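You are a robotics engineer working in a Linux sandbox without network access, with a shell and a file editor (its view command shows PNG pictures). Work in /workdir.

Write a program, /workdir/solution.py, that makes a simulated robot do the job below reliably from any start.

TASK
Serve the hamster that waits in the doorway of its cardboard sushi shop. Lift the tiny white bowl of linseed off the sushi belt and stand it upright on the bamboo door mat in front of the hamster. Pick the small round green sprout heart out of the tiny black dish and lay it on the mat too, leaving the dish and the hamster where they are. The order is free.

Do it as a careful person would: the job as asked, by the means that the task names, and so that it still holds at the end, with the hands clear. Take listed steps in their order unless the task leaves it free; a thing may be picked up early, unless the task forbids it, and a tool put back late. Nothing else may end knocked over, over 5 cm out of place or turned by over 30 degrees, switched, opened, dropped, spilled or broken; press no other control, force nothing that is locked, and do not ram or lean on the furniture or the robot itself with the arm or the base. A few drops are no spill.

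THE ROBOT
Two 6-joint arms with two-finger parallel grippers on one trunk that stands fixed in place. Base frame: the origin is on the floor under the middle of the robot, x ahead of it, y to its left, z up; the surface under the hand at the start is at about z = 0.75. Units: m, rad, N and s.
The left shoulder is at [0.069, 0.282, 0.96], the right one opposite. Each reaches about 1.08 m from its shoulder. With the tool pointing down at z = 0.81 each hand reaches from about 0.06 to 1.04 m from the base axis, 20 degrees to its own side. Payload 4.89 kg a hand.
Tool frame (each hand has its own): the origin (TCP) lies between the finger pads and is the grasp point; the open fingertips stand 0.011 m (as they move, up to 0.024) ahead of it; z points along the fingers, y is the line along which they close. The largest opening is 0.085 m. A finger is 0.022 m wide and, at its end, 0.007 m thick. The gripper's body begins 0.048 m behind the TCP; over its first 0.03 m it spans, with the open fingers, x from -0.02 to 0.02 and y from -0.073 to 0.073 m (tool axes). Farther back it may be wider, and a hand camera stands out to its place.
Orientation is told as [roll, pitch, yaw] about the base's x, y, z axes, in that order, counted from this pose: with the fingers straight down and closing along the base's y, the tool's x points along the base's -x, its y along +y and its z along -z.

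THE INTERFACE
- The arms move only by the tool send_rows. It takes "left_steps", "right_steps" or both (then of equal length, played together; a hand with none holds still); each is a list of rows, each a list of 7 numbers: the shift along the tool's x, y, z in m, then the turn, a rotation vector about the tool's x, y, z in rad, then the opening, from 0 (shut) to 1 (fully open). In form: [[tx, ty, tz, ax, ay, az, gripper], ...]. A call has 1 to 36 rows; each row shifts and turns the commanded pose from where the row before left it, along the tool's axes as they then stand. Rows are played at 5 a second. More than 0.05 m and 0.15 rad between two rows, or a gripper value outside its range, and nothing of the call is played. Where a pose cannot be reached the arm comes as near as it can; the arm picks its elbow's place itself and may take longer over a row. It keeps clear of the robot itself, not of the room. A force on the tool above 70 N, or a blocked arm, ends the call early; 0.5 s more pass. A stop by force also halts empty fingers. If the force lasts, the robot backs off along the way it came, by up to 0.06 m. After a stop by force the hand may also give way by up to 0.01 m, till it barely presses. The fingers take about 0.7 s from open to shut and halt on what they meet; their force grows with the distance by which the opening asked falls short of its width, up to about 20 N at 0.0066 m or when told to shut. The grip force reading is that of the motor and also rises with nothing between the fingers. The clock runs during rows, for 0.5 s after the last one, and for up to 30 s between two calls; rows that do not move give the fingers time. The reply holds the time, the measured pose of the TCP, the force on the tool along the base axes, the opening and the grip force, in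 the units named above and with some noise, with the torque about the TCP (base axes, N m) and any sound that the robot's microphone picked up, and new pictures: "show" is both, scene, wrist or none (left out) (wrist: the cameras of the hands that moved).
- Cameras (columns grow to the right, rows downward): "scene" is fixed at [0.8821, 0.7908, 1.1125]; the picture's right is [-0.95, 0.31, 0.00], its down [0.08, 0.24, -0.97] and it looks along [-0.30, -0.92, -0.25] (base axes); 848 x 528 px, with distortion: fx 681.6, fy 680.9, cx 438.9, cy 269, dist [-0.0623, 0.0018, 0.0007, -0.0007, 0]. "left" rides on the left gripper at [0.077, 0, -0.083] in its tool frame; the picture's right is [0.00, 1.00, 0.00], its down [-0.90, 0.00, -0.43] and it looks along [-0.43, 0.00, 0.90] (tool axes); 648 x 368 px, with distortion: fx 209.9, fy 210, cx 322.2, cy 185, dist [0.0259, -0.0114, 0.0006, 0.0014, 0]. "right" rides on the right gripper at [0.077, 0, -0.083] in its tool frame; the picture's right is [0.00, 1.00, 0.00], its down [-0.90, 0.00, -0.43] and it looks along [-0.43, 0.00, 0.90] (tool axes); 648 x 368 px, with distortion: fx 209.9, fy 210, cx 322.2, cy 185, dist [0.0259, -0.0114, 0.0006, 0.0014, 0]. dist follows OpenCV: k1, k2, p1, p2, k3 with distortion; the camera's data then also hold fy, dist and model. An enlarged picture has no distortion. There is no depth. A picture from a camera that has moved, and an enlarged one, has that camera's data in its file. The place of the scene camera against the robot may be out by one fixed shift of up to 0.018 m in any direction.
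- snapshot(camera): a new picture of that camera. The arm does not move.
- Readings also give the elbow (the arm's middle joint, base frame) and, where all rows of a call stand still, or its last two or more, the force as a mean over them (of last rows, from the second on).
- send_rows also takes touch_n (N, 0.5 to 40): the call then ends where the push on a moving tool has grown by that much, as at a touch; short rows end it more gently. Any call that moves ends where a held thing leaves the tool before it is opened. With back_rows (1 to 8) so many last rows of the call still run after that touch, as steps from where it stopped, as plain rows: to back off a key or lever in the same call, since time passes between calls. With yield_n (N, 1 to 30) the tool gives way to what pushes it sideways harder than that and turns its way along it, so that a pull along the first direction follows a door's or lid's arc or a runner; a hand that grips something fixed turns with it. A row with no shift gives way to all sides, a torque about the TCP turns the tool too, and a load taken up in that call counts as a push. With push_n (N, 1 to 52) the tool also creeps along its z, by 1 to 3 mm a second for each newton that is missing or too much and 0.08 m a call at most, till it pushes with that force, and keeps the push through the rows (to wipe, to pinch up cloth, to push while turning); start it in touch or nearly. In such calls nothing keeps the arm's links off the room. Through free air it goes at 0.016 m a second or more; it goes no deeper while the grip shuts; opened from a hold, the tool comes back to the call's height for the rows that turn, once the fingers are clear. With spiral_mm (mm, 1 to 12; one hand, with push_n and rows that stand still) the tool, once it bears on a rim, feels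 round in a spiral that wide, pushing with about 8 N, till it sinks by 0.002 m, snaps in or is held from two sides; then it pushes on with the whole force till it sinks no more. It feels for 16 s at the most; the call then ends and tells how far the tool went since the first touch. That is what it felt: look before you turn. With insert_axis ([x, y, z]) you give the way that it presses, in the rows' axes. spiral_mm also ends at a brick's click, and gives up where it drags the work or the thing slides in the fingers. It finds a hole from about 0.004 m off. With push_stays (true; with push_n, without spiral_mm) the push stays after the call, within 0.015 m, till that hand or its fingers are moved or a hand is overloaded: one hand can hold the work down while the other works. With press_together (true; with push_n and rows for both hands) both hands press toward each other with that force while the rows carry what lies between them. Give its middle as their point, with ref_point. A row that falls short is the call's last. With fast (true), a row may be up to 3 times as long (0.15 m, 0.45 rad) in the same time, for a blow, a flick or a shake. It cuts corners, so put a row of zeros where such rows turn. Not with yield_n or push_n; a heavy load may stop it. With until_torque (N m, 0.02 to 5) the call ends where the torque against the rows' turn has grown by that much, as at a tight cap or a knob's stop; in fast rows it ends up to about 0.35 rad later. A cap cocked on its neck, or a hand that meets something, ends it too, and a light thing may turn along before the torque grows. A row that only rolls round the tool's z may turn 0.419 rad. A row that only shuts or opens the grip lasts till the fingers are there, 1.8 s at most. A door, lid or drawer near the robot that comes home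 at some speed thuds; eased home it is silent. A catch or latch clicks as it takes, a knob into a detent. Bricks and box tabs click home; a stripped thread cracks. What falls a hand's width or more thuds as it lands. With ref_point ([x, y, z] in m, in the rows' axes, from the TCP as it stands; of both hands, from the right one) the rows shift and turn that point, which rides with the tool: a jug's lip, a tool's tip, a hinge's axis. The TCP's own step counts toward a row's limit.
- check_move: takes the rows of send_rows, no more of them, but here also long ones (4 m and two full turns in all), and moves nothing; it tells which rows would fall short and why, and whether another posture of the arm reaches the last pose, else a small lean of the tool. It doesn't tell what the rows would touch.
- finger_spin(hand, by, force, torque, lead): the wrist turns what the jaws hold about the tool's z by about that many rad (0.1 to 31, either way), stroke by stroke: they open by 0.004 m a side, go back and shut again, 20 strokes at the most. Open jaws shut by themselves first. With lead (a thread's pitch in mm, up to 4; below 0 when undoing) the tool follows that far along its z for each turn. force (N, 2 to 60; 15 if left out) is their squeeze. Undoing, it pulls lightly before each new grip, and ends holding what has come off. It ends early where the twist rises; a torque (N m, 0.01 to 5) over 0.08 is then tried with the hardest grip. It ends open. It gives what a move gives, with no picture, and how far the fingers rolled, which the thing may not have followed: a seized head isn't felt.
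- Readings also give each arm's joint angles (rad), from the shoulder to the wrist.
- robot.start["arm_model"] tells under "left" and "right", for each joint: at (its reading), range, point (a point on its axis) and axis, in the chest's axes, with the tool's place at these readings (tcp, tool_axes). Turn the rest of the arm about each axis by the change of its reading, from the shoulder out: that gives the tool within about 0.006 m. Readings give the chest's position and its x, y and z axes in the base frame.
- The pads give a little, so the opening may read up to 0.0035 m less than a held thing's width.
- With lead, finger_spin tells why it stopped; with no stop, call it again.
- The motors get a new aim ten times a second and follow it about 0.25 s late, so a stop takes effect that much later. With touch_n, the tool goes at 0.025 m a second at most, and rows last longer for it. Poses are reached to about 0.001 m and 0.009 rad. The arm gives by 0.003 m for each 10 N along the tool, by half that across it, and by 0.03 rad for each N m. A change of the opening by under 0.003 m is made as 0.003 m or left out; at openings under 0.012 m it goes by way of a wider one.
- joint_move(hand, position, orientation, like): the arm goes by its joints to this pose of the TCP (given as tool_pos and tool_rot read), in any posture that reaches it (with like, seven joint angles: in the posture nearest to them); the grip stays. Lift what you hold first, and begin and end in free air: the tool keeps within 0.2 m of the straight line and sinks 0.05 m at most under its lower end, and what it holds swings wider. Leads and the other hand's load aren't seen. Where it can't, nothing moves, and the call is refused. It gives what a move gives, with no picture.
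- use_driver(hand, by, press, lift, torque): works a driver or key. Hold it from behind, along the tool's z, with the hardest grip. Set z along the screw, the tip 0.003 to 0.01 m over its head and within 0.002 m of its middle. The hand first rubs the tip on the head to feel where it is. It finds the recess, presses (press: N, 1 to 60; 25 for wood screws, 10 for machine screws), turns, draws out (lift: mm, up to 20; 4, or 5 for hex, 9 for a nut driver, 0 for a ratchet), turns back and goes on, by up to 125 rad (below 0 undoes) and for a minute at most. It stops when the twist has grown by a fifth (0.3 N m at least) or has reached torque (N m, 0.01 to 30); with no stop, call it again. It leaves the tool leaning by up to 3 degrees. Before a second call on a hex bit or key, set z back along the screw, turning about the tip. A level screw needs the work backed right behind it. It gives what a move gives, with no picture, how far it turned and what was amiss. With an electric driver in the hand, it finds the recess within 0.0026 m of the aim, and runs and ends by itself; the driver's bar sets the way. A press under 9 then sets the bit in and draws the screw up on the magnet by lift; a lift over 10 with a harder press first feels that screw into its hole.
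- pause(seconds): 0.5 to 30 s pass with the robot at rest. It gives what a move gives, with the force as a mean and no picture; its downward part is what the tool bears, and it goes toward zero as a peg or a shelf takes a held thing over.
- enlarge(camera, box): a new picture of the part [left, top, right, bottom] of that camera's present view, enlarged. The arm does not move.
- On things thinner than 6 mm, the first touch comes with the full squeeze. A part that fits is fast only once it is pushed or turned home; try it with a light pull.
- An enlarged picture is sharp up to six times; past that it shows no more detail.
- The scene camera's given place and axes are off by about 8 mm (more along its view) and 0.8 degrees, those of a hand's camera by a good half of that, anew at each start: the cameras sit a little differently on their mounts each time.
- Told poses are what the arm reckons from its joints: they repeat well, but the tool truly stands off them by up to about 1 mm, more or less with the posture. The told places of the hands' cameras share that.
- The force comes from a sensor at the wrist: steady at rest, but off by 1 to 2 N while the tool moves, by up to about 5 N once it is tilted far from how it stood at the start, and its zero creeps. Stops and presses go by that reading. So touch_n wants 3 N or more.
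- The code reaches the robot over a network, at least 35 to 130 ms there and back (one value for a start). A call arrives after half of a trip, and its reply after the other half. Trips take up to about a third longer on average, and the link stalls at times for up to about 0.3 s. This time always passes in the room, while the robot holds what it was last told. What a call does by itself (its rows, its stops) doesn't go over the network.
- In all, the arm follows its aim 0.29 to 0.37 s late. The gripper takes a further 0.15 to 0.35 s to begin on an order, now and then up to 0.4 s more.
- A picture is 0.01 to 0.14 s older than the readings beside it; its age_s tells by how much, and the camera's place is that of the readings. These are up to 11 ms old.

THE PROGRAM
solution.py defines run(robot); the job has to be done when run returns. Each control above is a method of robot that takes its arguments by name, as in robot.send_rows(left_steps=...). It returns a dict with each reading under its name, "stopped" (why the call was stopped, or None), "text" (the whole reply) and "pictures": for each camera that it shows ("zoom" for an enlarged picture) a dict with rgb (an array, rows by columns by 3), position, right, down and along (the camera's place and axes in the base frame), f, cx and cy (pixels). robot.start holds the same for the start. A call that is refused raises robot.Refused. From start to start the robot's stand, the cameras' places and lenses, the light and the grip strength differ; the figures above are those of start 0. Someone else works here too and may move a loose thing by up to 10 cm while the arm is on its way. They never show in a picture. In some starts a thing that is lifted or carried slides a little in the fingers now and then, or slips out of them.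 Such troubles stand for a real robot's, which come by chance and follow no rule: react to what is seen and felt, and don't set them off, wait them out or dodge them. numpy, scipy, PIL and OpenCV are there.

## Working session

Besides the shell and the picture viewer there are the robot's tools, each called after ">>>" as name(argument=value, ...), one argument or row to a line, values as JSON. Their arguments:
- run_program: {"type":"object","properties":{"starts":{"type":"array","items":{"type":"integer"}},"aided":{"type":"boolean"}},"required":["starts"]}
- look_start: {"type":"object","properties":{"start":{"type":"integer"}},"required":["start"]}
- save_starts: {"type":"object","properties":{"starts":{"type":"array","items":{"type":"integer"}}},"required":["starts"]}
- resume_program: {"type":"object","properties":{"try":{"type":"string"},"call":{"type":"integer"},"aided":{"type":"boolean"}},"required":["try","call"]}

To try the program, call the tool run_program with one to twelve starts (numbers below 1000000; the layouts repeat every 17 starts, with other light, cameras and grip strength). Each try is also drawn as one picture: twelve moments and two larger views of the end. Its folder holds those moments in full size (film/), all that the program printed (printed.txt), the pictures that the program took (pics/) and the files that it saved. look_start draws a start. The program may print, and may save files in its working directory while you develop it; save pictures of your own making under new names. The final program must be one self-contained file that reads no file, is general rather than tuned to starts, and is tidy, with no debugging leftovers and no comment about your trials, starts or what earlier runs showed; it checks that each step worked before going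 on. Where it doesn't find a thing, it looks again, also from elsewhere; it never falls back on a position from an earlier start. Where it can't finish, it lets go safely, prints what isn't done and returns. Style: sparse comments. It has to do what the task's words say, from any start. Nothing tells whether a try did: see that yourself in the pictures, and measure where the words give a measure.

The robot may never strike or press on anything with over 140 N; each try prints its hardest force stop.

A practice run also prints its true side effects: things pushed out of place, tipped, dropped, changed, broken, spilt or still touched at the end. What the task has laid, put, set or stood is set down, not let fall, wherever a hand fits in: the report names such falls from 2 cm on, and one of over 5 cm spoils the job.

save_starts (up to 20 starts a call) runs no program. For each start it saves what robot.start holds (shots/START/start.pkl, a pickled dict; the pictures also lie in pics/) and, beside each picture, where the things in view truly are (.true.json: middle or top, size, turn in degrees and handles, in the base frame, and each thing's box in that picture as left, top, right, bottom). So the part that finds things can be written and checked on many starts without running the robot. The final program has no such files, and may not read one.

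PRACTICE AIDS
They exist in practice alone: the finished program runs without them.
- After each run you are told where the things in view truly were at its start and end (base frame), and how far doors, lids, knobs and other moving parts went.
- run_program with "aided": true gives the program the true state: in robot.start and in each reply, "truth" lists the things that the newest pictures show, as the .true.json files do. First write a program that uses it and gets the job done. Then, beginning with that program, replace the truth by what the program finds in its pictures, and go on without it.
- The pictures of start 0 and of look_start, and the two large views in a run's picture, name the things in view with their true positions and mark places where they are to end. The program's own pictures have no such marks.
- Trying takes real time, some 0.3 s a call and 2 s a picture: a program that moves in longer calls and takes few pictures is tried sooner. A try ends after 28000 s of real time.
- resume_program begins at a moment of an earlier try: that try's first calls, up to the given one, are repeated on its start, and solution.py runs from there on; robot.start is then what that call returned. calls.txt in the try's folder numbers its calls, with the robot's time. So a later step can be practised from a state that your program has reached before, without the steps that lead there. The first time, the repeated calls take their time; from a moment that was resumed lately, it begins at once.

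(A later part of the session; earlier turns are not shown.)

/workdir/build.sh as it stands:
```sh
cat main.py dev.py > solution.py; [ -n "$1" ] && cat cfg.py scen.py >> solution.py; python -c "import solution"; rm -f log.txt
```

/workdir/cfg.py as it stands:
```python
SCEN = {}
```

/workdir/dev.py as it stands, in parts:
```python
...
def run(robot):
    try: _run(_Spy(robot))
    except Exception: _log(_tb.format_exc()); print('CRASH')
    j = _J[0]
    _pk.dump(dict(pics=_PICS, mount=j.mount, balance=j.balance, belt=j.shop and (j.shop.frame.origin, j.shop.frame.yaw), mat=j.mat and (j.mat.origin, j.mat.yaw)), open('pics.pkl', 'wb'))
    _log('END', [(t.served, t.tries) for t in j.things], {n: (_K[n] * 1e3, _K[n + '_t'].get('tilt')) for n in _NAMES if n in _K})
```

```bash
cd /workdir && tail -12 runs/033_start3/log.txt | cut -c1-160; tail -25 dev.py | cut -c1-220
```

```text
  File "solution.py", line 618, in find_shop
    belt = find_belt([self.view(middle, 1.4)], frames, (0.27, 0.38), 0.003)
                      ~~~~~~~~~^^^^^^^^^^^^^
  File "solution.py", line 609, in view
    return View(self.hand.picture(target, zoom), self.mount, self.balance)
                ~~~~~~~~~~~~~~~~~^^^^^^^^^^^^^^
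  File "solution.py", line 509, in picture
    whole = self.robot.start["pictures"][self.side]
            ~~~~~~~~~~~~~~~~~~~~~~~~~~~~^^^^^^^^^^^
KeyError: 'left'

  93.4 END [(False, 0), (False, 0)] {'mini bowl': (array([846., 288., 763.]), 0), 'sprout heart': (array([808.,   9., 809.]), 0)}
_wrap(_G, 'calibrate', lambda r, v, b: f'{len(v)} {None if r is None else (r[0] * 1e3, round(r[1] * 1e3, 1))}')
_wrap(_G, 'find_hamster', lambda r, *a: f'{None if r is None else r * 1e3}')
_wrap(_G, 'travel', lambda r, s, h, t, R, carrying=False: f'{r} {_pose((t, R))}' if (not r or carrying) else None)
def _fit(r, th, v, g, freedom=3):
    n = _TN[type(th).__name__]
    return f'   {n} {freedom} q{r[1]:.2f} {r[0] * 1e3} err {(r[0] - _K[n]) * 1e3 if n in _K else ""}' if r[1] > 0.7 * th.sure or freedom == 2 else None
_wrap(Thing, 'fit', _fit)
_wrap(Job, 'sight', lambda r, j, th, *a: f'{th.name} {r} {_err(th)} served {th.served} dish {"dish" in j.shop.loose}')
_wrap(Job, 'grasp_turn', lambda r, j, th: f'{None if r is None else _pose((j.grasp_tip(th, r), r))}')
_wrap(Job, 'reach_round', lambda r, *a: None if r else 'False')
_wrap(Job, 'seat_pose', lambda r, j, th, *a: f'{_pose(r)}')
_wrap(Job, 'pick', lambda r, j, th: f'{th.name} {r} offset {None if th.offset is None else th.offset * 1e3}')
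_wrap(Job, 'place', lambda r, j, th: f'{th.name} {r} {_err(th)}')
_wrap(Job, 'regrip', lambda r, j, th: f'{r} {_err(th)} {_pose(th.refuge)}')
_wrap(Job, 'feel_belt', lambda r, j: f'{r} {j.shop.frame.origin * 1e3}')
_init = Job.__init__
def _i(s, r): _init(s, r); _J.append(s)
Job.__init__ = _i
_run = run
def run(robot):
    try: _run(_Spy(robot))
    except Exception: _log(_tb.format_exc()); print('CRASH')
    j = _J[0]
    _pk.dump(dict(pics=_PICS, mount=j.mount, balance=j.balance, belt=j.shop and (j.shop.frame.origin, j.shop.frame.yaw), mat=j.mat and (j.mat.origin, j.mat.yaw)), open('pics.pkl', 'wb'))
    _log('END', [(t.served, t.tries) for t in j.things], {n: (_K[n] * 1e3, _K[n + '_t'].get('tilt')) for n in _NAMES if n in _K})
```

```bash
cd /workdir && python - <<'EOF'
s = open('dev.py').read()
s = s.replace("""def run(robot):
    try: _run""", """def run(robot):
    if 'left' not in robot.start['pictures']: robot.start['pictures']['left'] = robot.snapshot(camera='left')['pictures']['left']
    try: _run""")
open('dev.py', 'w').write(s)
EOF
sh build.sh
```

```text
(no output)
```

>>> resume_program(
  try="031_start3",
  call=100,
  aided=true,
)

```text
start 3: the program ran to its end; ended at 296 s after 235 calls; force stops 0; side effects: none; picture: runs/034_start3/film.png
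truly, at the start (base frame, m): mini bowl middle [0.739, 0.288, 0.813], turned -90.0 degrees; bamboo door mat top [0.92, -0.016, 0.758], turned -90.0 degrees; sprout heart middle [0.808, 0.009, 0.809], turned -90.0 degrees; direction lever middle [0.604, -0.24, 0.814], turned to -24.0 degrees (shut -24.0, open 24.0); speed dial middle [0.612, -0.187, 0.802], turned to 0.0 degrees (shut -120.0, open 120.0); lap reset button middle [0.664, -0.266, 0.814], slid to -0.0 (shut 0.0, open 0.002); lantern switch middle [0.612, -0.28, 0.798], turned to -11.0 degrees (shut -11.0, open 11.0); dried chicken shred middle [0.697, 0.216, 0.809], turned -42.0 degrees; chequered mini plate middle [0.697, 0.216, 0.808], turned -70.0 degrees; belt switch middle [0.612, -0.132, 0.798], turned to -11.0 degrees (shut -11.0, open 11.0); mini teapot ornament middle [0.744, 0.206, 0.818], turned -112.0 degrees; white mini plate middle [0.8, 0.252, 0.808], turned -90.0 degrees; mini cask ornament middle [0.745, 0.176, 0.815], turned -102.0 degrees; broccoli floret middle [0.637, 0.395, 0.766], turned -98.0 degrees; dusting brush middle [0.78, -0.198, 0.831], turned -91.0 degrees; mini bonsai ornament middle [0.748, 0.147, 0.818], turned -96.0 degrees
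truly, at the end (base frame, m): mini bowl middle [0.922, 0.01, 0.765], turned -86.0 degrees; bamboo door mat top [0.92, -0.016, 0.758], turned -90.0 degrees; sprout heart middle [0.919, -0.04, 0.764], turned -122.0 degrees; bamboo blind middle [0.962, -0.011, 0.845], turned to -0.0 degrees (shut 0.0, open 185.0); black mini dish middle [0.808, 0.01, 0.804], turned -90.0 degrees; red mini plate middle [0.796, 0.055, 0.808], turned -84.0 degrees; cardboard mini stool middle [0.862, 0.098, 0.773], turned -65.0 degrees; hamster figure middle [0.984, -0.001, 0.779], turned -90.0 degrees; bamboo door mat middle [0.936, -0.016, 0.757], turned -90.0 degrees; mini gourd ornament middle [0.745, 0.09, 0.819], turned -90.0 degrees; cress sprig middle [0.806, 0.163, 0.807], turned -25.0 degrees; mini pagoda ornament middle [0.744, 0.119, 0.82], turned -95.0 degrees; mini bonsai ornament middle [0.748, 0.147, 0.818], turned -96.0 degrees; red mini plate middle [0.697, 0.071, 0.808], turned -82.0 degrees; mini cask ornament middle [0.745, 0.176, 0.815], turned -102.0 degrees; sand bath tin middle [1.068, 0.055, 0.773], turned -90.0 degrees
truly, parts that move: direction lever turns from -24 (shut) to 24 (open) degrees: -24 at the start, -24 to -24 on the way, -24 at the end; speed dial turns from -120 (shut) to 120 (open) degrees: 0 at the start, 0 to 0 on the way, 0 at the end; lap reset button slides from 0 (shut) to 2 (open) mm: -0 at the start, -0 to -0 on the way, -0 at the end; lantern switch turns from -11 (shut) to 11 (open) degrees: -11 at the start, -11 to -11 on the way, -11 at the end; belt switch turns from -11 (shut) to 11 (open) degrees: -11 at the start, -11 to -11 on the way, -11 at the end; bedroom lid turns from 0 (shut) to 105 (open) degrees: -0 at the start,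 -0 to -0 on the way, -0 at the end; bamboo blind turns from 0 (shut) to 185 (open) degrees: -0 at the start, -0 to -0 on the way, -0 at the end
Done: the bowl of linseed is on the mat.
Done: the sprout heart is on the mat.
```

```bash
cd /workdir && grep -v '   short' runs/034_start3/log.txt | grep -v 'seat_pose\|best_match' | cut -c1-170 | sed -n 5,42p
```

```text
 129.0 feel_belt True [750.  152.  806.1] cpu0.1
 136.7 find_hamster [961.5  -4.5 786.1] cpu0.0
 143.7 fit    mini bowl 3 q0.58 [845.2 288.  763.8] err [-0.8 -0.   0.8] cpu0.0
 143.7 sight the bowl of linseed True [845.2 288.  763.1] err [-0.8 -0.   0.1] served False dish False cpu0.4
 143.7 grasp_turn (array([849.1, 289. , 762.3]), [-0.0, -0.05, 0.25]) cpu0.3
 152.1 fit    mini bowl 3 q0.78 [845.7 289.1 763.7] err [-0.3  1.1  0.7] cpu0.0
 152.1 sight the bowl of linseed True [845.7 289.1 763.1] err [-0.3  1.1  0.1] served False dish False cpu0.1
 152.1 grasp_turn (array([849.7, 289.6, 762.3]), [0.0, -0.05, 0.13]) cpu0.3
 156.0 fit    mini bowl 2 q0.77 [846.  289.4 763.1] err [-0.   1.4  0.1] cpu0.0
 157.9    rows 5 touch [848.5 290.  793.6] F [0.1, -0.9, 1.1] w 0.0381 0.0  
 160.6    rows 4 touch [848.7 288.7 786.3] F [0.2, -0.5, 1.3] w 0.0381 0.1  
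 166.3    rows 3  [848.8 288.9 796.5] F [0.3, -0.5, 0.4] w 0.0257 18.3  
 169.2    rows 9  [869.1 298.8 808.5] F [-0.3, -0.7, 0.9] w 0.0257 18.2  
 169.2 travel True (array([869.9, 299. , 783.9]), [0.0, -0.05, 0.13]) cpu0.0
 171.0    rows 5 touch [868.9 298.8 792.5] F [0.9, -0.4, 1.3] w 0.0257 17.9  
 173.2    rows 7 touch [868.9 298.9 786.2] F [-0.7, -0.8, 3.5] w 0.0257 17.9  
 176.4 pick the bowl of linseed False offset [ 4.   0.7 -1.4] cpu0.8
 183.5 fit    mini bowl 3 q0.81 [865.6 299.9 764.1] err [-0.4  0.9  1.1] cpu0.0
 183.5 sight the bowl of linseed True [865.6 299.9 763.1] err [-0.4  0.9  0.1] served False dish False cpu0.5
 183.5 grasp_turn (array([865.9, 299.9, 762.2]), [-0.0, -0.33, -0.12]) cpu0.1
 191.3 fit    mini bowl 3 q0.72 [865.7 300.1 763.8] err [-0.3  1.1  0.8] cpu0.0
 191.3 sight the bowl of linseed True [865.7 300.1 763.1] err [-0.3  1.1  0.1] served False dish False cpu0.1
 191.3 grasp_turn (array([866. , 300.1, 762.2]), [-0.0, -0.33, -0.12]) cpu0.1
 194.8 fit    mini bowl 2 q0.79 [866.4 299.9 763.1] err [0.4 0.9 0.1] cpu0.0
 196.8    rows 5 touch [858.5 300.8 792.9] F [0.3, -2.1, 1.7] w 0.0384 0.0  
 199.5    rows 4 touch [858.6 300.7 784.9] F [0.7, -1.7, 1.8] w 0.0384 0.2  
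 204.5    rows 3  [858.3 300.7 795.2] F [0.9, -1.5, 1.2] w 0.0245 18.0  
 204.5 pick the bowl of linseed True offset [-0.1  0.3 -1.5] cpu0.3
 213.0    rows 36  [911.4  39.3 801.5] F [0.1, -1.6, 1.0] w 0.0245 18.1  
 215.6    rows 9  [913.4  11.5 809. ] F [0.0, -1.6, 1.9] w 0.0245 18.1  
 215.6 travel True (array([920.9,   9.1, 785.6]), [0.0, -0.33, -0.25]) cpu0.3
 217.4    rows 5 touch [913.1  10.5 792.1] F [0.4, -1.9, 1.8] w 0.0245 18.2  
 219.4    rows 6 touch [913.7  11.6 786.7] F [0.4, -1.3, 4.2] w 0.0245 17.9  
 222.6 place the bowl of linseed True [921.1  10.2 765. ] err [-0.9  0.2  0. ] cpu0.3
 230.6 fit    mini bowl 3 q0.76 [920.9  10.4 765.8] err [-1.1  0.4  0.8] cpu0.0
 230.6 sight the bowl of linseed True [920.9  10.4 765.1] err [-1.1  0.4  0.1] served True dish False cpu0.2
 230.6 find_hamster [963.5  -4.5 786.1] cpu0.0
 237.1 fit    sprout heart 3 q0.87 [806.6  10.6 811.1] err [-1.4  1.6  2.1] cpu0.1
```

```bash
cd /workdir && cp main.py main_v5.py && cp main.py solution.py && grep -n "truth\|open(\|pickle" solution.py; awk 'length>120' solution.py | wc -l; python -m pyflakes solution.py 2>&1 | head
```

```text
0
python3.13: No module named pyflakes
```

>>> run_program(
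  starts=[100,101,102,103,104,105,106,107,108,109,110,111],
)

```text
start 100: the program ran to its end; ended at 175 s after 268 calls; force stops 0; side effects: none; picture: runs/035_start100/film.png
truly, at the start (base frame, m): mini bowl middle [0.789, 0.338, 0.813], turned -90.0 degrees; bamboo door mat top [0.97, 0.034, 0.758], turned -90.0 degrees; sprout heart middle [0.858, 0.059, 0.809], turned -90.0 degrees; carrot cube middle [0.634, 0.447, 0.765], turned -93.0 degrees; mini sushi roll middle [0.633, 0.482, 0.765], turned -69.0 degrees; carrot cube middle [0.662, 0.44, 0.765], turned -109.0 degrees; direction lever middle [0.654, -0.19, 0.814], turned to -24.0 degrees (shut -24.0, open 24.0); mini sushi roll middle [0.662, 0.469, 0.765], turned -114.0 degrees; speed dial middle [0.662, -0.137, 0.802], turned to 0.0 degrees (shut -120.0, open 120.0); broccoli floret middle [0.687, 0.445, 0.766], turned -98.0 degrees; egg mini sushi middle [0.633, 0.514, 0.765], turned -105.0 degrees; egg mini sushi middle [0.663, 0.501, 0.765], turned -96.0 degrees; food tray middle [0.662, 0.492, 0.761], turned -90.0 degrees; belt switch middle [0.662, -0.082, 0.798], turned to -11.0 degrees (shut -11.0, open 11.0); cucumber slice middle [0.688, 0.48, 0.762], turned -111.0 degrees; carrot mini sushi middle [0.635, 0.546, 0.765], turned -56.0 degrees
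truly, at the end (base frame, m): mini bowl middle [0.972, 0.058, 0.765], turned -97.0 degrees; bamboo door mat top [0.97, 0.034, 0.758], turned -90.0 degrees; sprout heart middle [0.97, 0.01, 0.764], turned -125.0 degrees; red mini plate middle [0.846, 0.105, 0.808], turned -84.0 degrees; black mini dish middle [0.858, 0.06, 0.804], turned -90.0 degrees; mini gourd ornament middle [0.795, 0.14, 0.819], turned -90.0 degrees; mini pagoda ornament middle [0.794, 0.169, 0.82], turned -95.0 degrees; cardboard mini stool middle [0.912, 0.148, 0.773], turned -65.0 degrees; mini bonsai ornament middle [0.798, 0.197, 0.818], turned -96.0 degrees; red mini plate middle [0.747, 0.121, 0.808], turned -82.0 degrees; bamboo blind middle [1.012, 0.039, 0.845], turned to -0.0 degrees (shut 0.0, open 185.0); mini cask ornament middle [0.795, 0.226, 0.815], turned -102.0 degrees; white mini plate middle [0.748, 0.185, 0.808], turned -90.0 degrees; mini teapot ornament middle [0.794, 0.256, 0.818], turned -112.0 degrees; bamboo door mat middle [0.986, 0.034, 0.757], turned -90.0 degrees; hamster figure middle [1.034, 0.049, 0.779], turned -90.0 degrees
truly, parts that move: direction lever turns from -24 (shut) to 24 (open) degrees: -24 at the start, -24 to -24 on the way, -24 at the end; speed dial turns from -120 (shut) to 120 (open) degrees: 0 at the start, 0 to 0 on the way, 0 at the end; belt switch turns from -11 (shut) to 11 (open) degrees: -11 at the start, -11 to -11 on the way, -11 at the end; bamboo blind turns from 0 (shut) to 185 (open) degrees: -0 at the start, -0 to -0 on the way, -0 at the end
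Done: the bowl of linseed is on the mat.
Done: the sprout heart is on the mat.

start 101: the program ran to its end; ended at 175 s after 213 calls; force stops 0; side effects: none; picture: runs/035_start101/film.png
truly, at the start (base frame, m): mini bowl middle [0.789, 0.338, 0.813], turned -90.0 degrees; bamboo door mat top [0.97, 0.034, 0.758], turned -90.0 degrees; sprout heart middle [0.858, 0.059, 0.809], turned -90.0 degrees; direction lever middle [0.654, -0.19, 0.814], turned to -24.0 degrees (shut -24.0, open 24.0); lap reset button middle [0.714, -0.216, 0.814], slid to -0.0 (shut 0.0, open 0.002); carrot cube middle [0.634, 0.447, 0.765], turned -93.0 degrees; carrot cube middle [0.662, 0.44, 0.765], turned -109.0 degrees; mini sushi roll middle [0.662, 0.469, 0.765], turned -114.0 degrees; mini sushi roll middle [0.633, 0.482, 0.765], turned -69.0 degrees; broccoli floret middle [0.687, 0.445, 0.766], turned -98.0 degrees; egg mini sushi middle [0.663, 0.501, 0.765], turned -96.0 degrees; egg mini sushi middle [0.633, 0.514, 0.765], turned -105.0 degrees; lantern switch middle [0.662, -0.23, 0.798], turned to -11.0 degrees (shut -11.0, open 11.0); cucumber slice middle [0.688, 0.48, 0.762], turned -111.0 degrees; food tray middle [0.662, 0.492, 0.761], turned -90.0 degrees; broccoli floret middle [0.692, 0.51, 0.766], turned -89.0 degrees
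truly, at the end (base frame, m): mini bowl middle [0.971, 0.059, 0.765], turned -97.0 degrees; bamboo door mat top [0.97, 0.034, 0.758], turned -90.0 degrees; sprout heart middle [0.969, 0.01, 0.764], turned -118.0 degrees; red mini plate middle [0.846, 0.105, 0.808], turned -84.0 degrees; black mini dish middle [0.858, 0.059, 0.804], turned -89.0 degrees; mini gourd ornament middle [0.795, 0.14, 0.819], turned -90.0 degrees; mini pagoda ornament middle [0.794, 0.169, 0.82], turned -95.0 degrees; cardboard mini stool middle [0.912, 0.148, 0.773], turned -65.0 degrees; mini bonsai ornament middle [0.798, 0.197, 0.818], turned -96.0 degrees; bamboo blind middle [1.012, 0.039, 0.845], turned to -0.0 degrees (shut 0.0, open 185.0); red mini plate middle [0.747, 0.121, 0.808], turned -82.0 degrees; mini cask ornament middle [0.795, 0.226, 0.815], turned -102.0 degrees; white mini plate middle [0.748, 0.185, 0.808], turned -90.0 degrees; mini teapot ornament middle [0.794, 0.256, 0.818], turned -112.0 degrees; bamboo door mat middle [0.986, 0.034, 0.757], turned -90.0 degrees; hamster figure middle [1.034, 0.049, 0.779], turned -90.0 degrees
truly, parts that move: direction lever turns from -24 (shut) to 24 (open) degrees: -24 at the start, -24 to -24 on the way, -24 at the end; lap reset button slides from 0 (shut) to 2 (open) mm: -0 at the start, -0 to -0 on the way, -0 at the end; lantern switch turns from -11 (shut) to 11 (open) degrees: -11 at the start, -11 to -11 on the way, -11 at the end; bamboo blind turns from 0 (shut) to 185 (open) degrees: -0 at the start, -0 to -0 on the way, -0 at the end
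Done: the bowl of linseed is on the mat.
Done: the sprout heart is on the mat.

start 102: the program ran to its end; ended at 176 s after 190 calls; force stops 0; side effects: none; picture: runs/035_start102/film.png
truly, at the start (base frame, m): mini bowl middle [0.739, 0.288, 0.813], turned -90.0 degrees; bamboo door mat top [0.92, -0.016, 0.758], turned -90.0 degrees; sprout heart middle [0.808, 0.009, 0.809], turned -90.0 degrees; belt switch middle [0.612, -0.132, 0.798], turned to -11.0 degrees (shut -11.0, open 11.0); speed dial middle [0.612, -0.187, 0.802], turned to 0.0 degrees (shut -120.0, open 120.0); direction lever middle [0.604, -0.24, 0.814], turned to -24.0 degrees (shut -24.0, open 24.0); lap reset button middle [0.664, -0.266, 0.814], slid to -0.0 (shut 0.0, open 0.002); lantern switch middle [0.612, -0.28, 0.798], turned to -11.0 degrees (shut -11.0, open 11.0); dusting brush middle [0.78, -0.198, 0.831], turned -91.0 degrees; carrot cube middle [0.584, 0.397, 0.765], turned -93.0 degrees; carrot cube middle [0.612, 0.39, 0.765], turned -109.0 degrees; red mini plate middle [0.697, 0.071, 0.808], turned -82.0 degrees; mini sushi roll middle [0.582, 0.432, 0.765], turned -69.0 degrees; mini sushi roll middle [0.612, 0.419, 0.765], turned -114.0 degrees; brush pot middle [0.78, -0.18, 0.793], turned -90.0 degrees; broccoli floret middle [0.637, 0.395, 0.766], turned -98.0 degrees
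truly, at the end (base frame, m): mini bowl middle [0.92, 0.007, 0.765], turned -96.0 degrees; bamboo door mat top [0.92, -0.016, 0.758], turned -90.0 degrees; sprout heart middle [0.918, -0.042, 0.764], turned -124.0 degrees; bamboo blind middle [0.962, -0.011, 0.845], turned to -0.0 degrees (shut 0.0, open 185.0); black mini dish middle [0.808, 0.01, 0.804], turned -90.0 degrees; red mini plate middle [0.796, 0.055, 0.808], turned -84.0 degrees; cardboard mini stool middle [0.862, 0.098, 0.773], turned -65.0 degrees; hamster figure middle [0.984, -0.001, 0.779], turned -90.0 degrees; bamboo door mat middle [0.936, -0.016, 0.757], turned -90.0 degrees; mini gourd ornament middle [0.745, 0.09, 0.819], turned -90.0 degrees; mini pagoda ornament middle [0.744, 0.119, 0.82], turned -95.0 degrees; mini bonsai ornament middle [0.748, 0.147, 0.818], turned -96.0 degrees; red mini plate middle [0.697, 0.071, 0.808], turned -82.0 degrees; mini cask ornament middle [0.745, 0.176, 0.815], turned -102.0 degrees; sand bath tin middle [1.068, 0.055, 0.773], turned -90.0 degrees; white mini plate middle [0.698, 0.135, 0.808], turned -90.0 degrees
truly, parts that move: belt switch turns from -11 (shut) to 11 (open) degrees: -11 at the start, -11 to -11 on the way, -11 at the end; speed dial turns from -120 (shut) to 120 (open) degrees: 0 at the start, 0 to 0 on the way, 0 at the end; direction lever turns from -24 (shut) to 24 (open) degrees: -24 at the start, -24 to -24 on the way, -24 at the end; lap reset button slides from 0 (shut) to 2 (open) mm: -0 at the start, -0 to -0 on the way, -0 at the end; lantern switch turns from -11 (shut) to 11 (open) degrees: -11 at the start, -11 to -11 on the way, -11 at the end; bamboo blind turns from 0 (shut) to 185 (open) degrees: -0 at the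 start, -0 to -0 on the way, -0 at the end
Done: the bowl of linseed is on the mat.
Done: the sprout heart is on the mat.

start 103: the program ran to its end; ended at 169 s after 184 calls; force stops 0; side effects: none; picture: runs/035_start103/film.png
truly, at the start (base frame, m): mini bowl middle [0.739, 0.338, 0.813], turned -90.0 degrees; bamboo door mat top [0.92, 0.034, 0.758], turned -90.0 degrees; sprout heart middle [0.808, 0.059, 0.809], turned -90.0 degrees; direction lever middle [0.604, -0.19, 0.814], turned to -24.0 degrees (shut -24.0, open 24.0); lap reset button middle [0.664, -0.216, 0.814], slid to -0.0 (shut 0.0, open 0.002); lantern switch middle [0.612, -0.23, 0.798], turned to -11.0 degrees (shut -11.0, open 11.0); speed dial middle [0.612, -0.137, 0.802], turned to 0.0 degrees (shut -120.0, open 120.0); belt switch middle [0.612, -0.082, 0.798], turned to -11.0 degrees (shut -11.0, open 11.0); lid middle [0.73, -0.46, 0.96], turned -90.0 degrees; dusting brush middle [0.78, -0.148, 0.831], turned -91.0 degrees; water dish middle [0.6, -0.32, 0.765], turned -90.0 degrees; brush pot middle [0.78, -0.13, 0.793], turned -90.0 degrees; carrot cube middle [0.584, 0.447, 0.765], turned -93.0 degrees; mini sushi roll middle [0.583, 0.482, 0.765], turned -69.0 degrees; carrot cube middle [0.612, 0.44, 0.765], turned -109.0 degrees; belt switch box plug middle [0.847, -0.355, 0.835], turned -90.0 degrees
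truly, at the end (base frame, m): mini bowl middle [0.924, 0.06, 0.765], turned -85.0 degrees; bamboo door mat top [0.92, 0.034, 0.758], turned -90.0 degrees; sprout heart middle [0.918, 0.01, 0.764], turned -119.0 degrees; bamboo blind middle [0.962, 0.039, 0.845], turned to -0.0 degrees (shut 0.0, open 185.0); black mini dish middle [0.809, 0.06, 0.804], turned -91.0 degrees; red mini plate middle [0.796, 0.105, 0.808], turned -84.0 degrees; cardboard mini stool middle [0.862, 0.148, 0.773], turned -65.0 degrees; hamster figure middle [0.984, 0.049, 0.779], turned -90.0 degrees; bamboo door mat middle [0.936, 0.034, 0.757], turned -90.0 degrees; mini gourd ornament middle [0.745, 0.14, 0.819], turned -90.0 degrees; mini pagoda ornament middle [0.744, 0.169, 0.82], turned -95.0 degrees; mini bonsai ornament middle [0.748, 0.197, 0.818], turned -96.0 degrees; red mini plate middle [0.697, 0.121, 0.808], turned -82.0 degrees; mini cask ornament middle [0.745, 0.226, 0.815], turned -102.0 degrees; sand bath tin middle [1.068, 0.105, 0.773], turned -90.0 degrees; white mini plate middle [0.698, 0.185, 0.808], turned -90.0 degrees
truly, parts that move: direction lever turns from -24 (shut) to 24 (open) degrees: -24 at the start, -24 to -24 on the way, -24 at the end; lap reset button slides from 0 (shut) to 2 (open) mm: -0 at the start, -0 to -0 on the way, -0 at the end; lantern switch turns from -11 (shut) to 11 (open) degrees: -11 at the start, -11 to -11 on the way, -11 at the end; speed dial turns from -120 (shut) to 120 (open) degrees: 0 at the start, 0 to 0 on the way, 0 at the end; belt switch turns from -11 (shut) to 11 (open) degrees: -11 at the start, -11 to -11 on the way, -11 at the end; bamboo blind turns from 0 (shut) to 185 (open) degrees: -0 at the start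, -0 to -0 on the way, -0 at the end
Done: the bowl of linseed is on the mat.
Done: the sprout heart is on the mat.

start 104: the program ran to its end; ended at 163 s after 213 calls; force stops 0; side effects: none; picture: runs/035_start104/film.png
truly, at the start (base frame, m): mini bowl middle [0.789, 0.338, 0.813], turned -90.0 degrees; bamboo door mat top [0.97, 0.034, 0.758], turned -90.0 degrees; sprout heart middle [0.858, 0.059, 0.809], turned -90.0 degrees; dried chicken shred middle [0.747, 0.266, 0.809], turned -42.0 degrees; chequered mini plate middle [0.747, 0.266, 0.808], turned -70.0 degrees; mini teapot ornament middle [0.794, 0.256, 0.818], turned -112.0 degrees; broccoli floret middle [0.687, 0.445, 0.766], turned -98.0 degrees; carrot cube middle [0.662, 0.44, 0.765], turned -109.0 degrees; carrot cube middle [0.634, 0.447, 0.765], turned -93.0 degrees; mini sushi roll middle [0.662, 0.469, 0.765], turned -114.0 degrees; mini cask ornament middle [0.795, 0.226, 0.815], turned -102.0 degrees; direction lever middle [0.654, -0.19, 0.814], turned to -24.0 degrees (shut -24.0, open 24.0); white mini plate middle [0.85, 0.302, 0.808], turned -90.0 degrees; cardboard mini stool middle [0.686, 0.254, 0.77], turned -88.0 degrees; cucumber slice middle [0.688, 0.48, 0.762], turned -111.0 degrees; speed dial middle [0.662, -0.137, 0.802], turned to 0.0 degrees (shut -120.0, open 120.0)
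truly, at the end (base frame, m): mini bowl middle [0.97, 0.056, 0.765], turned -87.0 degrees; bamboo door mat top [0.97, 0.034, 0.758], turned -90.0 degrees; sprout heart middle [0.97, 0.007, 0.764], turned -121.0 degrees; red mini plate middle [0.846, 0.105, 0.808], turned -84.0 degrees; black mini dish middle [0.858, 0.06, 0.804], turned -90.0 degrees; mini gourd ornament middle [0.795, 0.14, 0.819], turned -90.0 degrees; mini pagoda ornament middle [0.794, 0.169, 0.82], turned -95.0 degrees; cress sprig middle [0.856, 0.213, 0.807], turned -25.0 degrees; cardboard mini stool middle [0.912, 0.148, 0.773], turned -65.0 degrees; mini bonsai ornament middle [0.798, 0.197, 0.818], turned -96.0 degrees; bamboo blind middle [1.012, 0.039, 0.845], turned to -0.0 degrees (shut 0.0, open 185.0); red mini plate middle [0.747, 0.121, 0.808], turned -82.0 degrees; mini cask ornament middle [0.795, 0.226, 0.815], turned -102.0 degrees; white mini plate middle [0.748, 0.185, 0.808], turned -90.0 degrees; mini teapot ornament middle [0.794, 0.256, 0.818], turned -112.0 degrees; bamboo door mat middle [0.985, 0.034, 0.757], turned -90.0 degrees
truly, parts that move: direction lever turns from -24 (shut) to 24 (open) degrees: -24 at the start, -24 to -24 on the way, -24 at the end; speed dial turns from -120 (shut) to 120 (open) degrees: 0 at the start, 0 to 0 on the way, 0 at the end; bamboo blind turns from 0 (shut) to 185 (open) degrees: -0 at the start, -0 to -0 on the way, -0 at the end
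Done: the bowl of linseed is on the mat.
Done: the sprout heart is on the mat.

start 105: the program ran to its end; ended at 160 s after 186 calls; force stops 0; side effects: none; picture: runs/035_start105/film.png
truly, at the start (base frame, m): mini bowl middle [0.739, 0.288, 0.813], turned -90.0 degrees; bamboo door mat top [0.92, -0.016, 0.758], turned -90.0 degrees; sprout heart middle [0.808, 0.009, 0.809], turned -90.0 degrees; dried chicken shred middle [0.697, 0.216, 0.809], turned -42.0 degrees; chequered mini plate middle [0.697, 0.216, 0.808], turned -70.0 degrees; white mini plate middle [0.8, 0.252, 0.808], turned -90.0 degrees; belt switch middle [0.612, -0.132, 0.798], turned to -11.0 degrees (shut -11.0, open 11.0); mini teapot ornament middle [0.744, 0.206, 0.818], turned -112.0 degrees; speed dial middle [0.612, -0.187, 0.802], turned to 0.0 degrees (shut -120.0, open 120.0); direction lever middle [0.604, -0.24, 0.814], turned to -24.0 degrees (shut -24.0, open 24.0); mini cask ornament middle [0.745, 0.176, 0.815], turned -102.0 degrees; broccoli floret middle [0.637, 0.395, 0.766], turned -98.0 degrees; carrot cube middle [0.612, 0.39, 0.765], turned -109.0 degrees; mini bonsai ornament middle [0.748, 0.147, 0.818], turned -96.0 degrees; cucumber slice middle [0.638, 0.43, 0.762], turned -111.0 degrees; mini sushi roll middle [0.612, 0.419, 0.765], turned -114.0 degrees
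truly, at the end (base frame, m): mini bowl middle [0.922, 0.01, 0.765], turned -97.0 degrees; bamboo door mat top [0.92, -0.016, 0.758], turned -90.0 degrees; sprout heart middle [0.92, -0.04, 0.764], turned -119.0 degrees; bamboo blind middle [0.962, -0.011, 0.845], turned to -0.0 degrees (shut 0.0, open 185.0); black mini dish middle [0.808, 0.01, 0.804], turned -90.0 degrees; red mini plate middle [0.796, 0.055, 0.808], turned -84.0 degrees; cardboard mini stool middle [0.862, 0.098, 0.773], turned -65.0 degrees; hamster figure middle [0.984, -0.001, 0.779], turned -90.0 degrees; bamboo door mat middle [0.935, -0.016, 0.757], turned -90.0 degrees; mini gourd ornament middle [0.745, 0.09, 0.819], turned -90.0 degrees; cress sprig middle [0.806, 0.163, 0.807], turned -25.0 degrees; mini pagoda ornament middle [0.744, 0.119, 0.82], turned -95.0 degrees; mini bonsai ornament middle [0.748, 0.147, 0.818], turned -96.0 degrees; red mini plate middle [0.697, 0.071, 0.808], turned -82.0 degrees; mini cask ornament middle [0.745, 0.176, 0.815], turned -102.0 degrees; sand bath tin middle [1.068, 0.055, 0.773], turned -90.0 degrees
truly, parts that move: belt switch turns from -11 (shut) to 11 (open) degrees: -11 at the start, -11 to -11 on the way, -11 at the end; speed dial turns from -120 (shut) to 120 (open) degrees: 0 at the start, 0 to 0 on the way, 0 at the end; direction lever turns from -24 (shut) to 24 (open) degrees: -24 at the start, -24 to -24 on the way, -24 at the end; bamboo blind turns from 0 (shut) to 185 (open) degrees: -0 at the start, -0 to -0 on the way, -0 at the end
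Done: the bowl of linseed is on the mat.
Done: the sprout heart is on the mat.

start 106: the program ran to its end; ended at 159 s after 182 calls; force stops 0; side effects: none; picture: runs/035_start106/film.png
truly, at the start (base frame, m): mini bowl middle [0.739, 0.338, 0.813], turned -90.0 degrees; bamboo door mat top [0.92, 0.034, 0.758], turned -90.0 degrees; sprout heart middle [0.808, 0.059, 0.809], turned -90.0 degrees; dried chicken shred middle [0.697, 0.266, 0.809], turned -42.0 degrees; chequered mini plate middle [0.697, 0.266, 0.808], turned -70.0 degrees; cardboard mini stool middle [0.636, 0.254, 0.77], turned -88.0 degrees; mini teapot ornament middle [0.744, 0.256, 0.818], turned -112.0 degrees; white mini plate middle [0.698, 0.185, 0.808], turned -90.0 degrees; mini cask ornament middle [0.745, 0.226, 0.815], turned -102.0 degrees; white mini saucer middle [0.656, 0.225, 0.757], turned -90.0 degrees; carrot cube middle [0.612, 0.44, 0.765], turned -109.0 degrees; carrot cube middle [0.584, 0.447, 0.765], turned -93.0 degrees; broccoli floret middle [0.637, 0.445, 0.766], turned -98.0 degrees; mini bonsai ornament middle [0.748, 0.197, 0.818], turned -96.0 degrees; cardboard mini crate middle [0.654, 0.18, 0.763], turned -54.0 degrees; mini sushi roll middle [0.612, 0.469, 0.765], turned -114.0 degrees
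truly, at the end (base frame, m): mini bowl middle [0.922, 0.06, 0.765], turned -87.0 degrees; bamboo door mat top [0.92, 0.034, 0.758], turned -90.0 degrees; sprout heart middle [0.92, 0.01, 0.764], turned -121.0 degrees; bamboo blind middle [0.962, 0.039, 0.845], turned to -0.0 degrees (shut 0.0, open 185.0); black mini dish middle [0.808, 0.06, 0.804], turned -90.0 degrees; red mini plate middle [0.796, 0.105, 0.808], turned -84.0 degrees; cardboard mini stool middle [0.862, 0.148, 0.773], turned -65.0 degrees; hamster figure middle [0.984, 0.049, 0.779], turned -90.0 degrees; bamboo door mat middle [0.936, 0.034, 0.757], turned -90.0 degrees; mini gourd ornament middle [0.745, 0.14, 0.819], turned -90.0 degrees; cress sprig middle [0.806, 0.213, 0.807], turned -25.0 degrees; mini pagoda ornament middle [0.744, 0.169, 0.82], turned -95.0 degrees; mini bonsai ornament middle [0.748, 0.197, 0.818], turned -96.0 degrees; red mini plate middle [0.697, 0.121, 0.808], turned -82.0 degrees; mini cask ornament middle [0.745, 0.226, 0.815], turned -102.0 degrees; white mini plate middle [0.698, 0.185, 0.808], turned -90.0 degrees
truly, parts that move: bamboo blind turns from 0 (shut) to 185 (open) degrees: -0 at the start, -0 to -0 on the way, -0 at the end
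Done: the bowl of linseed is on the mat.
Done: the sprout heart is on the mat.

start 107: the program ran to its end; ended at 164 s after 210 calls; force stops 0; side effects: none; picture: runs/035_start107/film.png
truly, at the start (base frame, m): mini bowl middle [0.789, 0.338, 0.813], turned -90.0 degrees; bamboo door mat top [0.97, 0.034, 0.758], turned -90.0 degrees; sprout heart middle [0.858, 0.059, 0.809], turned -90.0 degrees; carrot cube middle [0.662, 0.44, 0.765], turned -109.0 degrees; carrot cube middle [0.634, 0.447, 0.765], turned -93.0 degrees; dried chicken shred middle [0.747, 0.266, 0.809], turned -42.0 degrees; chequered mini plate middle [0.747, 0.266, 0.808], turned -70.0 degrees; broccoli floret middle [0.687, 0.445, 0.766], turned -98.0 degrees; mini sushi roll middle [0.662, 0.469, 0.765], turned -114.0 degrees; direction lever middle [0.654, -0.19, 0.814], turned to -24.0 degrees (shut -24.0, open 24.0); mini sushi roll middle [0.633, 0.482, 0.765], turned -69.0 degrees; speed dial middle [0.662, -0.137, 0.802], turned to 0.0 degrees (shut -120.0, open 120.0); cucumber slice middle [0.688, 0.48, 0.762], turned -111.0 degrees; egg mini sushi middle [0.663, 0.501, 0.765], turned -96.0 degrees; food tray middle [0.662, 0.492, 0.761], turned -90.0 degrees; cardboard mini stool middle [0.686, 0.254, 0.77], turned -88.0 degrees
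truly, at the end (base frame, m): mini bowl middle [0.971, 0.06, 0.765], turned -79.0 degrees; bamboo door mat top [0.97, 0.034, 0.758], turned -90.0 degrees; sprout heart middle [0.971, 0.013, 0.764], turned -112.0 degrees; red mini plate middle [0.846, 0.105, 0.808], turned -84.0 degrees; black mini dish middle [0.858, 0.06, 0.804], turned -90.0 degrees; mini gourd ornament middle [0.795, 0.14, 0.819], turned -90.0 degrees; mini pagoda ornament middle [0.794, 0.169, 0.82], turned -95.0 degrees; cardboard mini stool middle [0.912, 0.148, 0.773], turned -65.0 degrees; cress sprig middle [0.856, 0.213, 0.807], turned -25.0 degrees; mini bonsai ornament middle [0.798, 0.197, 0.818], turned -96.0 degrees; bamboo blind middle [1.012, 0.039, 0.845], turned to -0.0 degrees (shut 0.0, open 185.0); mini cask ornament middle [0.795, 0.226, 0.815], turned -102.0 degrees; red mini plate middle [0.747, 0.121, 0.808], turned -82.0 degrees; white mini plate middle [0.748, 0.185, 0.808], turned -90.0 degrees; mini teapot ornament middle [0.794, 0.256, 0.818], turned -112.0 degrees; bamboo door mat middle [0.986, 0.034, 0.757], turned -90.0 degrees
truly, parts that move: direction lever turns from -24 (shut) to 24 (open) degrees: -24 at the start, -24 to -24 on the way, -24 at the end; speed dial turns from -120 (shut) to 120 (open) degrees: 0 at the start, 0 to 0 on the way, 0 at the end; bamboo blind turns from 0 (shut) to 185 (open) degrees: -0 at the start, -0 to -0 on the way, -0 at the end
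Done: the bowl of linseed is on the mat.
Done: the sprout heart is on the mat.

start 108: the program ran to its end; ended at 169 s after 188 calls; force stops 0; side effects: none; picture: runs/035_start108/film.png
truly, at the start (base frame, m): mini bowl middle [0.739, 0.288, 0.813], turned -90.0 degrees; bamboo door mat top [0.92, -0.016, 0.758], turned -90.0 degrees; sprout heart middle [0.808, 0.01, 0.809], turned -90.0 degrees; direction lever middle [0.604, -0.239, 0.814], turned to -24.0 degrees (shut -24.0, open 24.0); dried chicken shred middle [0.697, 0.216, 0.809], turned -42.0 degrees; chequered mini plate middle [0.697, 0.216, 0.808], turned -70.0 degrees; speed dial middle [0.612, -0.187, 0.802], turned to 0.0 degrees (shut -120.0, open 120.0); mini teapot ornament middle [0.744, 0.206, 0.818], turned -112.0 degrees; belt switch middle [0.612, -0.132, 0.798], turned to -11.0 degrees (shut -11.0, open 11.0); lantern switch middle [0.612, -0.28, 0.798], turned to -11.0 degrees (shut -11.0, open 11.0); mini cask ornament middle [0.745, 0.176, 0.815], turned -102.0 degrees; lap reset button middle [0.664, -0.266, 0.814], slid to -0.0 (shut 0.0, open 0.002); white mini plate middle [0.8, 0.252, 0.808], turned -90.0 degrees; broccoli floret middle [0.637, 0.395, 0.766], turned -98.0 degrees; mini bonsai ornament middle [0.748, 0.147, 0.818], turned -96.0 degrees; white mini plate middle [0.698, 0.136, 0.808], turned -90.0 degrees
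truly, at the end (base frame, m): mini bowl middle [0.92, 0.008, 0.765], turned -97.0 degrees; bamboo door mat top [0.919, -0.016, 0.758], turned -90.0 degrees; sprout heart middle [0.919, -0.043, 0.764], turned -120.0 degrees; bamboo blind middle [0.962, -0.011, 0.845], turned to -0.0 degrees (shut 0.0, open 185.0); black mini dish middle [0.808, 0.01, 0.804], turned -90.0 degrees; red mini plate middle [0.796, 0.055, 0.808], turned -84.0 degrees; cardboard mini stool middle [0.862, 0.098, 0.773], turned -65.0 degrees; hamster figure middle [0.984, -0.001, 0.779], turned -90.0 degrees; bamboo door mat middle [0.935, -0.016, 0.757], turned -90.0 degrees; mini gourd ornament middle [0.745, 0.09, 0.819], turned -90.0 degrees; cress sprig middle [0.806, 0.163, 0.807], turned -25.0 degrees; mini pagoda ornament middle [0.744, 0.119, 0.82], turned -95.0 degrees; mini bonsai ornament middle [0.748, 0.147, 0.818], turned -96.0 degrees; red mini plate middle [0.697, 0.071, 0.808], turned -82.0 degrees; mini cask ornament middle [0.745, 0.176, 0.815], turned -102.0 degrees; sand bath tin middle [1.068, 0.055, 0.773], turned -90.0 degrees
truly, parts that move: direction lever turns from -24 (shut) to 24 (open) degrees: -24 at the start, -24 to -24 on the way, -24 at the end; speed dial turns from -120 (shut) to 120 (open) degrees: 0 at the start, 0 to 0 on the way, 0 at the end; belt switch turns from -11 (shut) to 11 (open) degrees: -11 at the start, -11 to -11 on the way, -11 at the end; lantern switch turns from -11 (shut) to 11 (open) degrees: -11 at the start, -11 to -11 on the way, -11 at the end; lap reset button slides from 0 (shut) to 2 (open) mm: -0 at the start, -0 to -0 on the way, -0 at the end; bamboo blind turns from 0 (shut) to 185 (open) degrees: -0 at the start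, -0 to -0 on the way, -0 at the end
Done: the bowl of linseed is on the mat.
Done: the sprout heart is on the mat.

start 109: the program ran to its end; ended at 159 s after 184 calls; force stops 0; side effects: none; picture: runs/035_start109/film.png
truly, at the start (base frame, m): mini bowl middle [0.739, 0.338, 0.813], turned -90.0 degrees; bamboo door mat top [0.92, 0.034, 0.758], turned -90.0 degrees; sprout heart middle [0.808, 0.059, 0.809], turned -90.0 degrees; belt switch middle [0.612, -0.082, 0.798], turned to -11.0 degrees (shut -11.0, open 11.0); speed dial middle [0.612, -0.137, 0.802], turned to 0.0 degrees (shut -120.0, open 120.0); broccoli floret middle [0.637, 0.445, 0.766], turned -98.0 degrees; direction lever middle [0.604, -0.19, 0.814], turned to -24.0 degrees (shut -24.0, open 24.0); carrot cube middle [0.612, 0.44, 0.765], turned -109.0 degrees; mini sushi roll middle [0.612, 0.469, 0.765], turned -114.0 degrees; cucumber slice middle [0.638, 0.48, 0.762], turned -111.0 degrees; dried chicken shred middle [0.697, 0.266, 0.809], turned -42.0 degrees; carrot cube middle [0.584, 0.447, 0.765], turned -93.0 degrees; chequered mini plate middle [0.697, 0.266, 0.808], turned -70.0 degrees; broccoli floret middle [0.642, 0.51, 0.766], turned -89.0 degrees; egg mini sushi middle [0.613, 0.501, 0.765], turned -96.0 degrees; mini sushi roll middle [0.583, 0.482, 0.765], turned -69.0 degrees
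truly, at the end (base frame, m): mini bowl middle [0.922, 0.059, 0.765], turned -97.0 degrees; bamboo door mat top [0.92, 0.034, 0.758], turned -90.0 degrees; sprout heart middle [0.919, 0.013, 0.764], turned -122.0 degrees; bamboo blind middle [0.962, 0.039, 0.845], turned to -0.0 degrees (shut 0.0, open 185.0); black mini dish middle [0.808, 0.06, 0.804], turned -90.0 degrees; red mini plate middle [0.796, 0.105, 0.808], turned -84.0 degrees; cardboard mini stool middle [0.862, 0.148, 0.773], turned -65.0 degrees; hamster figure middle [0.984, 0.049, 0.779], turned -90.0 degrees; bamboo door mat middle [0.936, 0.034, 0.757], turned -90.0 degrees; mini gourd ornament middle [0.745, 0.14, 0.819], turned -90.0 degrees; mini pagoda ornament middle [0.744, 0.169, 0.82], turned -95.0 degrees; mini bonsai ornament middle [0.748, 0.197, 0.818], turned -96.0 degrees; red mini plate middle [0.697, 0.121, 0.808], turned -82.0 degrees; mini cask ornament middle [0.745, 0.226, 0.815], turned -102.0 degrees; white mini plate middle [0.698, 0.185, 0.808], turned -90.0 degrees; sand bath tin middle [1.068, 0.105, 0.773], turned -90.0 degrees
truly, parts that move: belt switch turns from -11 (shut) to 11 (open) degrees: -11 at the start, -11 to -11 on the way, -11 at the end; speed dial turns from -120 (shut) to 120 (open) degrees: 0 at the start, 0 to 0 on the way, 0 at the end; direction lever turns from -24 (shut) to 24 (open) degrees: -24 at the start, -24 to -24 on the way, -24 at the end; bamboo blind turns from 0 (shut) to 185 (open) degrees: -0 at the start, -0 to -0 on the way, -0 at the end
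Done: the bowl of linseed is on the mat.
Done: the sprout heart is on the mat.

start 110: the program ran to its end; ended at 169 s after 261 calls; force stops 0; side effects: none; picture: runs/035_start110/film.png
truly, at the start (base frame, m): mini bowl middle [0.789, 0.338, 0.813], turned -90.0 degrees; bamboo door mat top [0.97, 0.034, 0.758], turned -90.0 degrees; sprout heart middle [0.858, 0.059, 0.809], turned -90.0 degrees; dried chicken shred middle [0.747, 0.266, 0.809], turned -42.0 degrees; direction lever middle [0.654, -0.19, 0.814], turned to -24.0 degrees (shut -24.0, open 24.0); chequered mini plate middle [0.747, 0.266, 0.808], turned -70.0 degrees; speed dial middle [0.662, -0.137, 0.802], turned to 0.0 degrees (shut -120.0, open 120.0); cardboard mini stool middle [0.686, 0.254, 0.77], turned -88.0 degrees; lap reset button middle [0.714, -0.216, 0.814], slid to -0.0 (shut 0.0, open 0.002); carrot cube middle [0.634, 0.447, 0.765], turned -93.0 degrees; carrot cube middle [0.662, 0.44, 0.765], turned -109.0 degrees; lantern switch middle [0.662, -0.23, 0.798], turned to -11.0 degrees (shut -11.0, open 11.0); mini teapot ornament middle [0.794, 0.256, 0.818], turned -112.0 degrees; broccoli floret middle [0.687, 0.445, 0.766], turned -98.0 degrees; belt switch middle [0.662, -0.082, 0.798], turned to -11.0 degrees (shut -11.0, open 11.0); mini sushi roll middle [0.662, 0.469, 0.765], turned -114.0 degrees
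truly, at the end (base frame, m): mini bowl middle [0.97, 0.058, 0.765], turned -96.0 degrees; bamboo door mat top [0.971, 0.034, 0.758], turned -90.0 degrees; sprout heart middle [0.97, 0.01, 0.764], turned -120.0 degrees; red mini plate middle [0.846, 0.105, 0.808], turned -84.0 degrees; black mini dish middle [0.858, 0.06, 0.804], turned -90.0 degrees; mini gourd ornament middle [0.795, 0.14, 0.819], turned -90.0 degrees; mini pagoda ornament middle [0.794, 0.169, 0.82], turned -95.0 degrees; cardboard mini stool middle [0.912, 0.148, 0.773], turned -65.0 degrees; cress sprig middle [0.856, 0.213, 0.807], turned -25.0 degrees; mini bonsai ornament middle [0.798, 0.197, 0.818], turned -96.0 degrees; red mini plate middle [0.747, 0.121, 0.808], turned -82.0 degrees; bamboo blind middle [1.012, 0.039, 0.845], turned to -0.0 degrees (shut 0.0, open 185.0); mini cask ornament middle [0.795, 0.226, 0.815], turned -102.0 degrees; white mini plate middle [0.748, 0.185, 0.808], turned -90.0 degrees; mini teapot ornament middle [0.794, 0.256, 0.818], turned -112.0 degrees; bamboo door mat middle [0.986, 0.034, 0.757], turned -90.0 degrees
truly, parts that move: direction lever turns from -24 (shut) to 24 (open) degrees: -24 at the start, -24 to -24 on the way, -24 at the end; speed dial turns from -120 (shut) to 120 (open) degrees: 0 at the start, 0 to 0 on the way, 0 at the end; lap reset button slides from 0 (shut) to 2 (open) mm: -0 at the start, -0 to -0 on the way, -0 at the end; lantern switch turns from -11 (shut) to 11 (open) degrees: -11 at the start, -11 to -11 on the way, -11 at the end; belt switch turns from -11 (shut) to 11 (open) degrees: -11 at the start, -11 to -11 on the way, -11 at the end; bamboo blind turns from 0 (shut) to 185 (open) degrees: -0 at the start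, -0 to -0 on the way, -0 at the end
Done: the bowl of linseed is on the mat.
Done: the sprout heart is on the mat.

start 111: the program ran to its end; ended at 162 s after 186 calls; force stops 0; side effects: none; picture: runs/035_start111/film.png
truly, at the start (base frame, m): mini bowl middle [0.739, 0.288, 0.813], turned -90.0 degrees; bamboo door mat top [0.92, -0.016, 0.758], turned -90.0 degrees; sprout heart middle [0.808, 0.009, 0.809], turned -90.0 degrees; dried chicken shred middle [0.697, 0.216, 0.809], turned -42.0 degrees; chequered mini plate middle [0.697, 0.216, 0.808], turned -70.0 degrees; belt switch middle [0.612, -0.132, 0.798], turned to -11.0 degrees (shut -11.0, open 11.0); speed dial middle [0.612, -0.187, 0.802], turned to 0.0 degrees (shut -120.0, open 120.0); direction lever middle [0.604, -0.24, 0.814], turned to -24.0 degrees (shut -24.0, open 24.0); cardboard mini stool middle [0.636, 0.204, 0.77], turned -88.0 degrees; mini teapot ornament middle [0.744, 0.206, 0.818], turned -112.0 degrees; white mini plate middle [0.698, 0.135, 0.808], turned -90.0 degrees; mini cask ornament middle [0.745, 0.176, 0.815], turned -102.0 degrees; carrot cube middle [0.612, 0.39, 0.765], turned -109.0 degrees; carrot cube middle [0.584, 0.397, 0.765], turned -93.0 degrees; lap reset button middle [0.664, -0.266, 0.814], slid to -0.0 (shut 0.0, open 0.002); broccoli floret middle [0.637, 0.395, 0.766], turned -98.0 degrees
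truly, at the end (base frame, m): mini bowl middle [0.922, 0.008, 0.765], turned -97.0 degrees; bamboo door mat top [0.92, -0.016, 0.758], turned -90.0 degrees; sprout heart middle [0.919, -0.041, 0.764], turned -121.0 degrees; bamboo blind middle [0.962, -0.011, 0.845], turned to -0.0 degrees (shut 0.0, open 185.0); black mini dish middle [0.808, 0.01, 0.804], turned -90.0 degrees; red mini plate middle [0.796, 0.055, 0.808], turned -84.0 degrees; cardboard mini stool middle [0.862, 0.098, 0.773], turned -65.0 degrees; hamster figure middle [0.984, -0.001, 0.779], turned -90.0 degrees; bamboo door mat middle [0.936, -0.016, 0.757], turned -90.0 degrees; mini gourd ornament middle [0.745, 0.09, 0.819], turned -90.0 degrees; cress sprig middle [0.806, 0.163, 0.807], turned -25.0 degrees; mini pagoda ornament middle [0.744, 0.119, 0.82], turned -95.0 degrees; mini bonsai ornament middle [0.748, 0.147, 0.818], turned -96.0 degrees; red mini plate middle [0.697, 0.071, 0.808], turned -82.0 degrees; mini cask ornament middle [0.745, 0.176, 0.815], turned -102.0 degrees; sand bath tin middle [1.068, 0.055, 0.773], turned -90.0 degrees
truly, parts that move: belt switch turns from -11 (shut) to 11 (open) degrees: -11 at the start, -11 to -11 on the way, -11 at the end; speed dial turns from -120 (shut) to 120 (open) degrees: 0 at the start, 0 to 0 on the way, 0 at the end; direction lever turns from -24 (shut) to 24 (open) degrees: -24 at the start, -24 to -24 on the way, -24 at the end; lap reset button slides from 0 (shut) to 2 (open) mm: -0 at the start, -0 to -0 on the way, -0 at the end; bamboo blind turns from 0 (shut) to 185 (open) degrees: -0 at the start, -0 to -0 on the way, -0 at the end
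Done: the bowl of linseed is on the mat.
Done: the sprout heart is on the mat.
```

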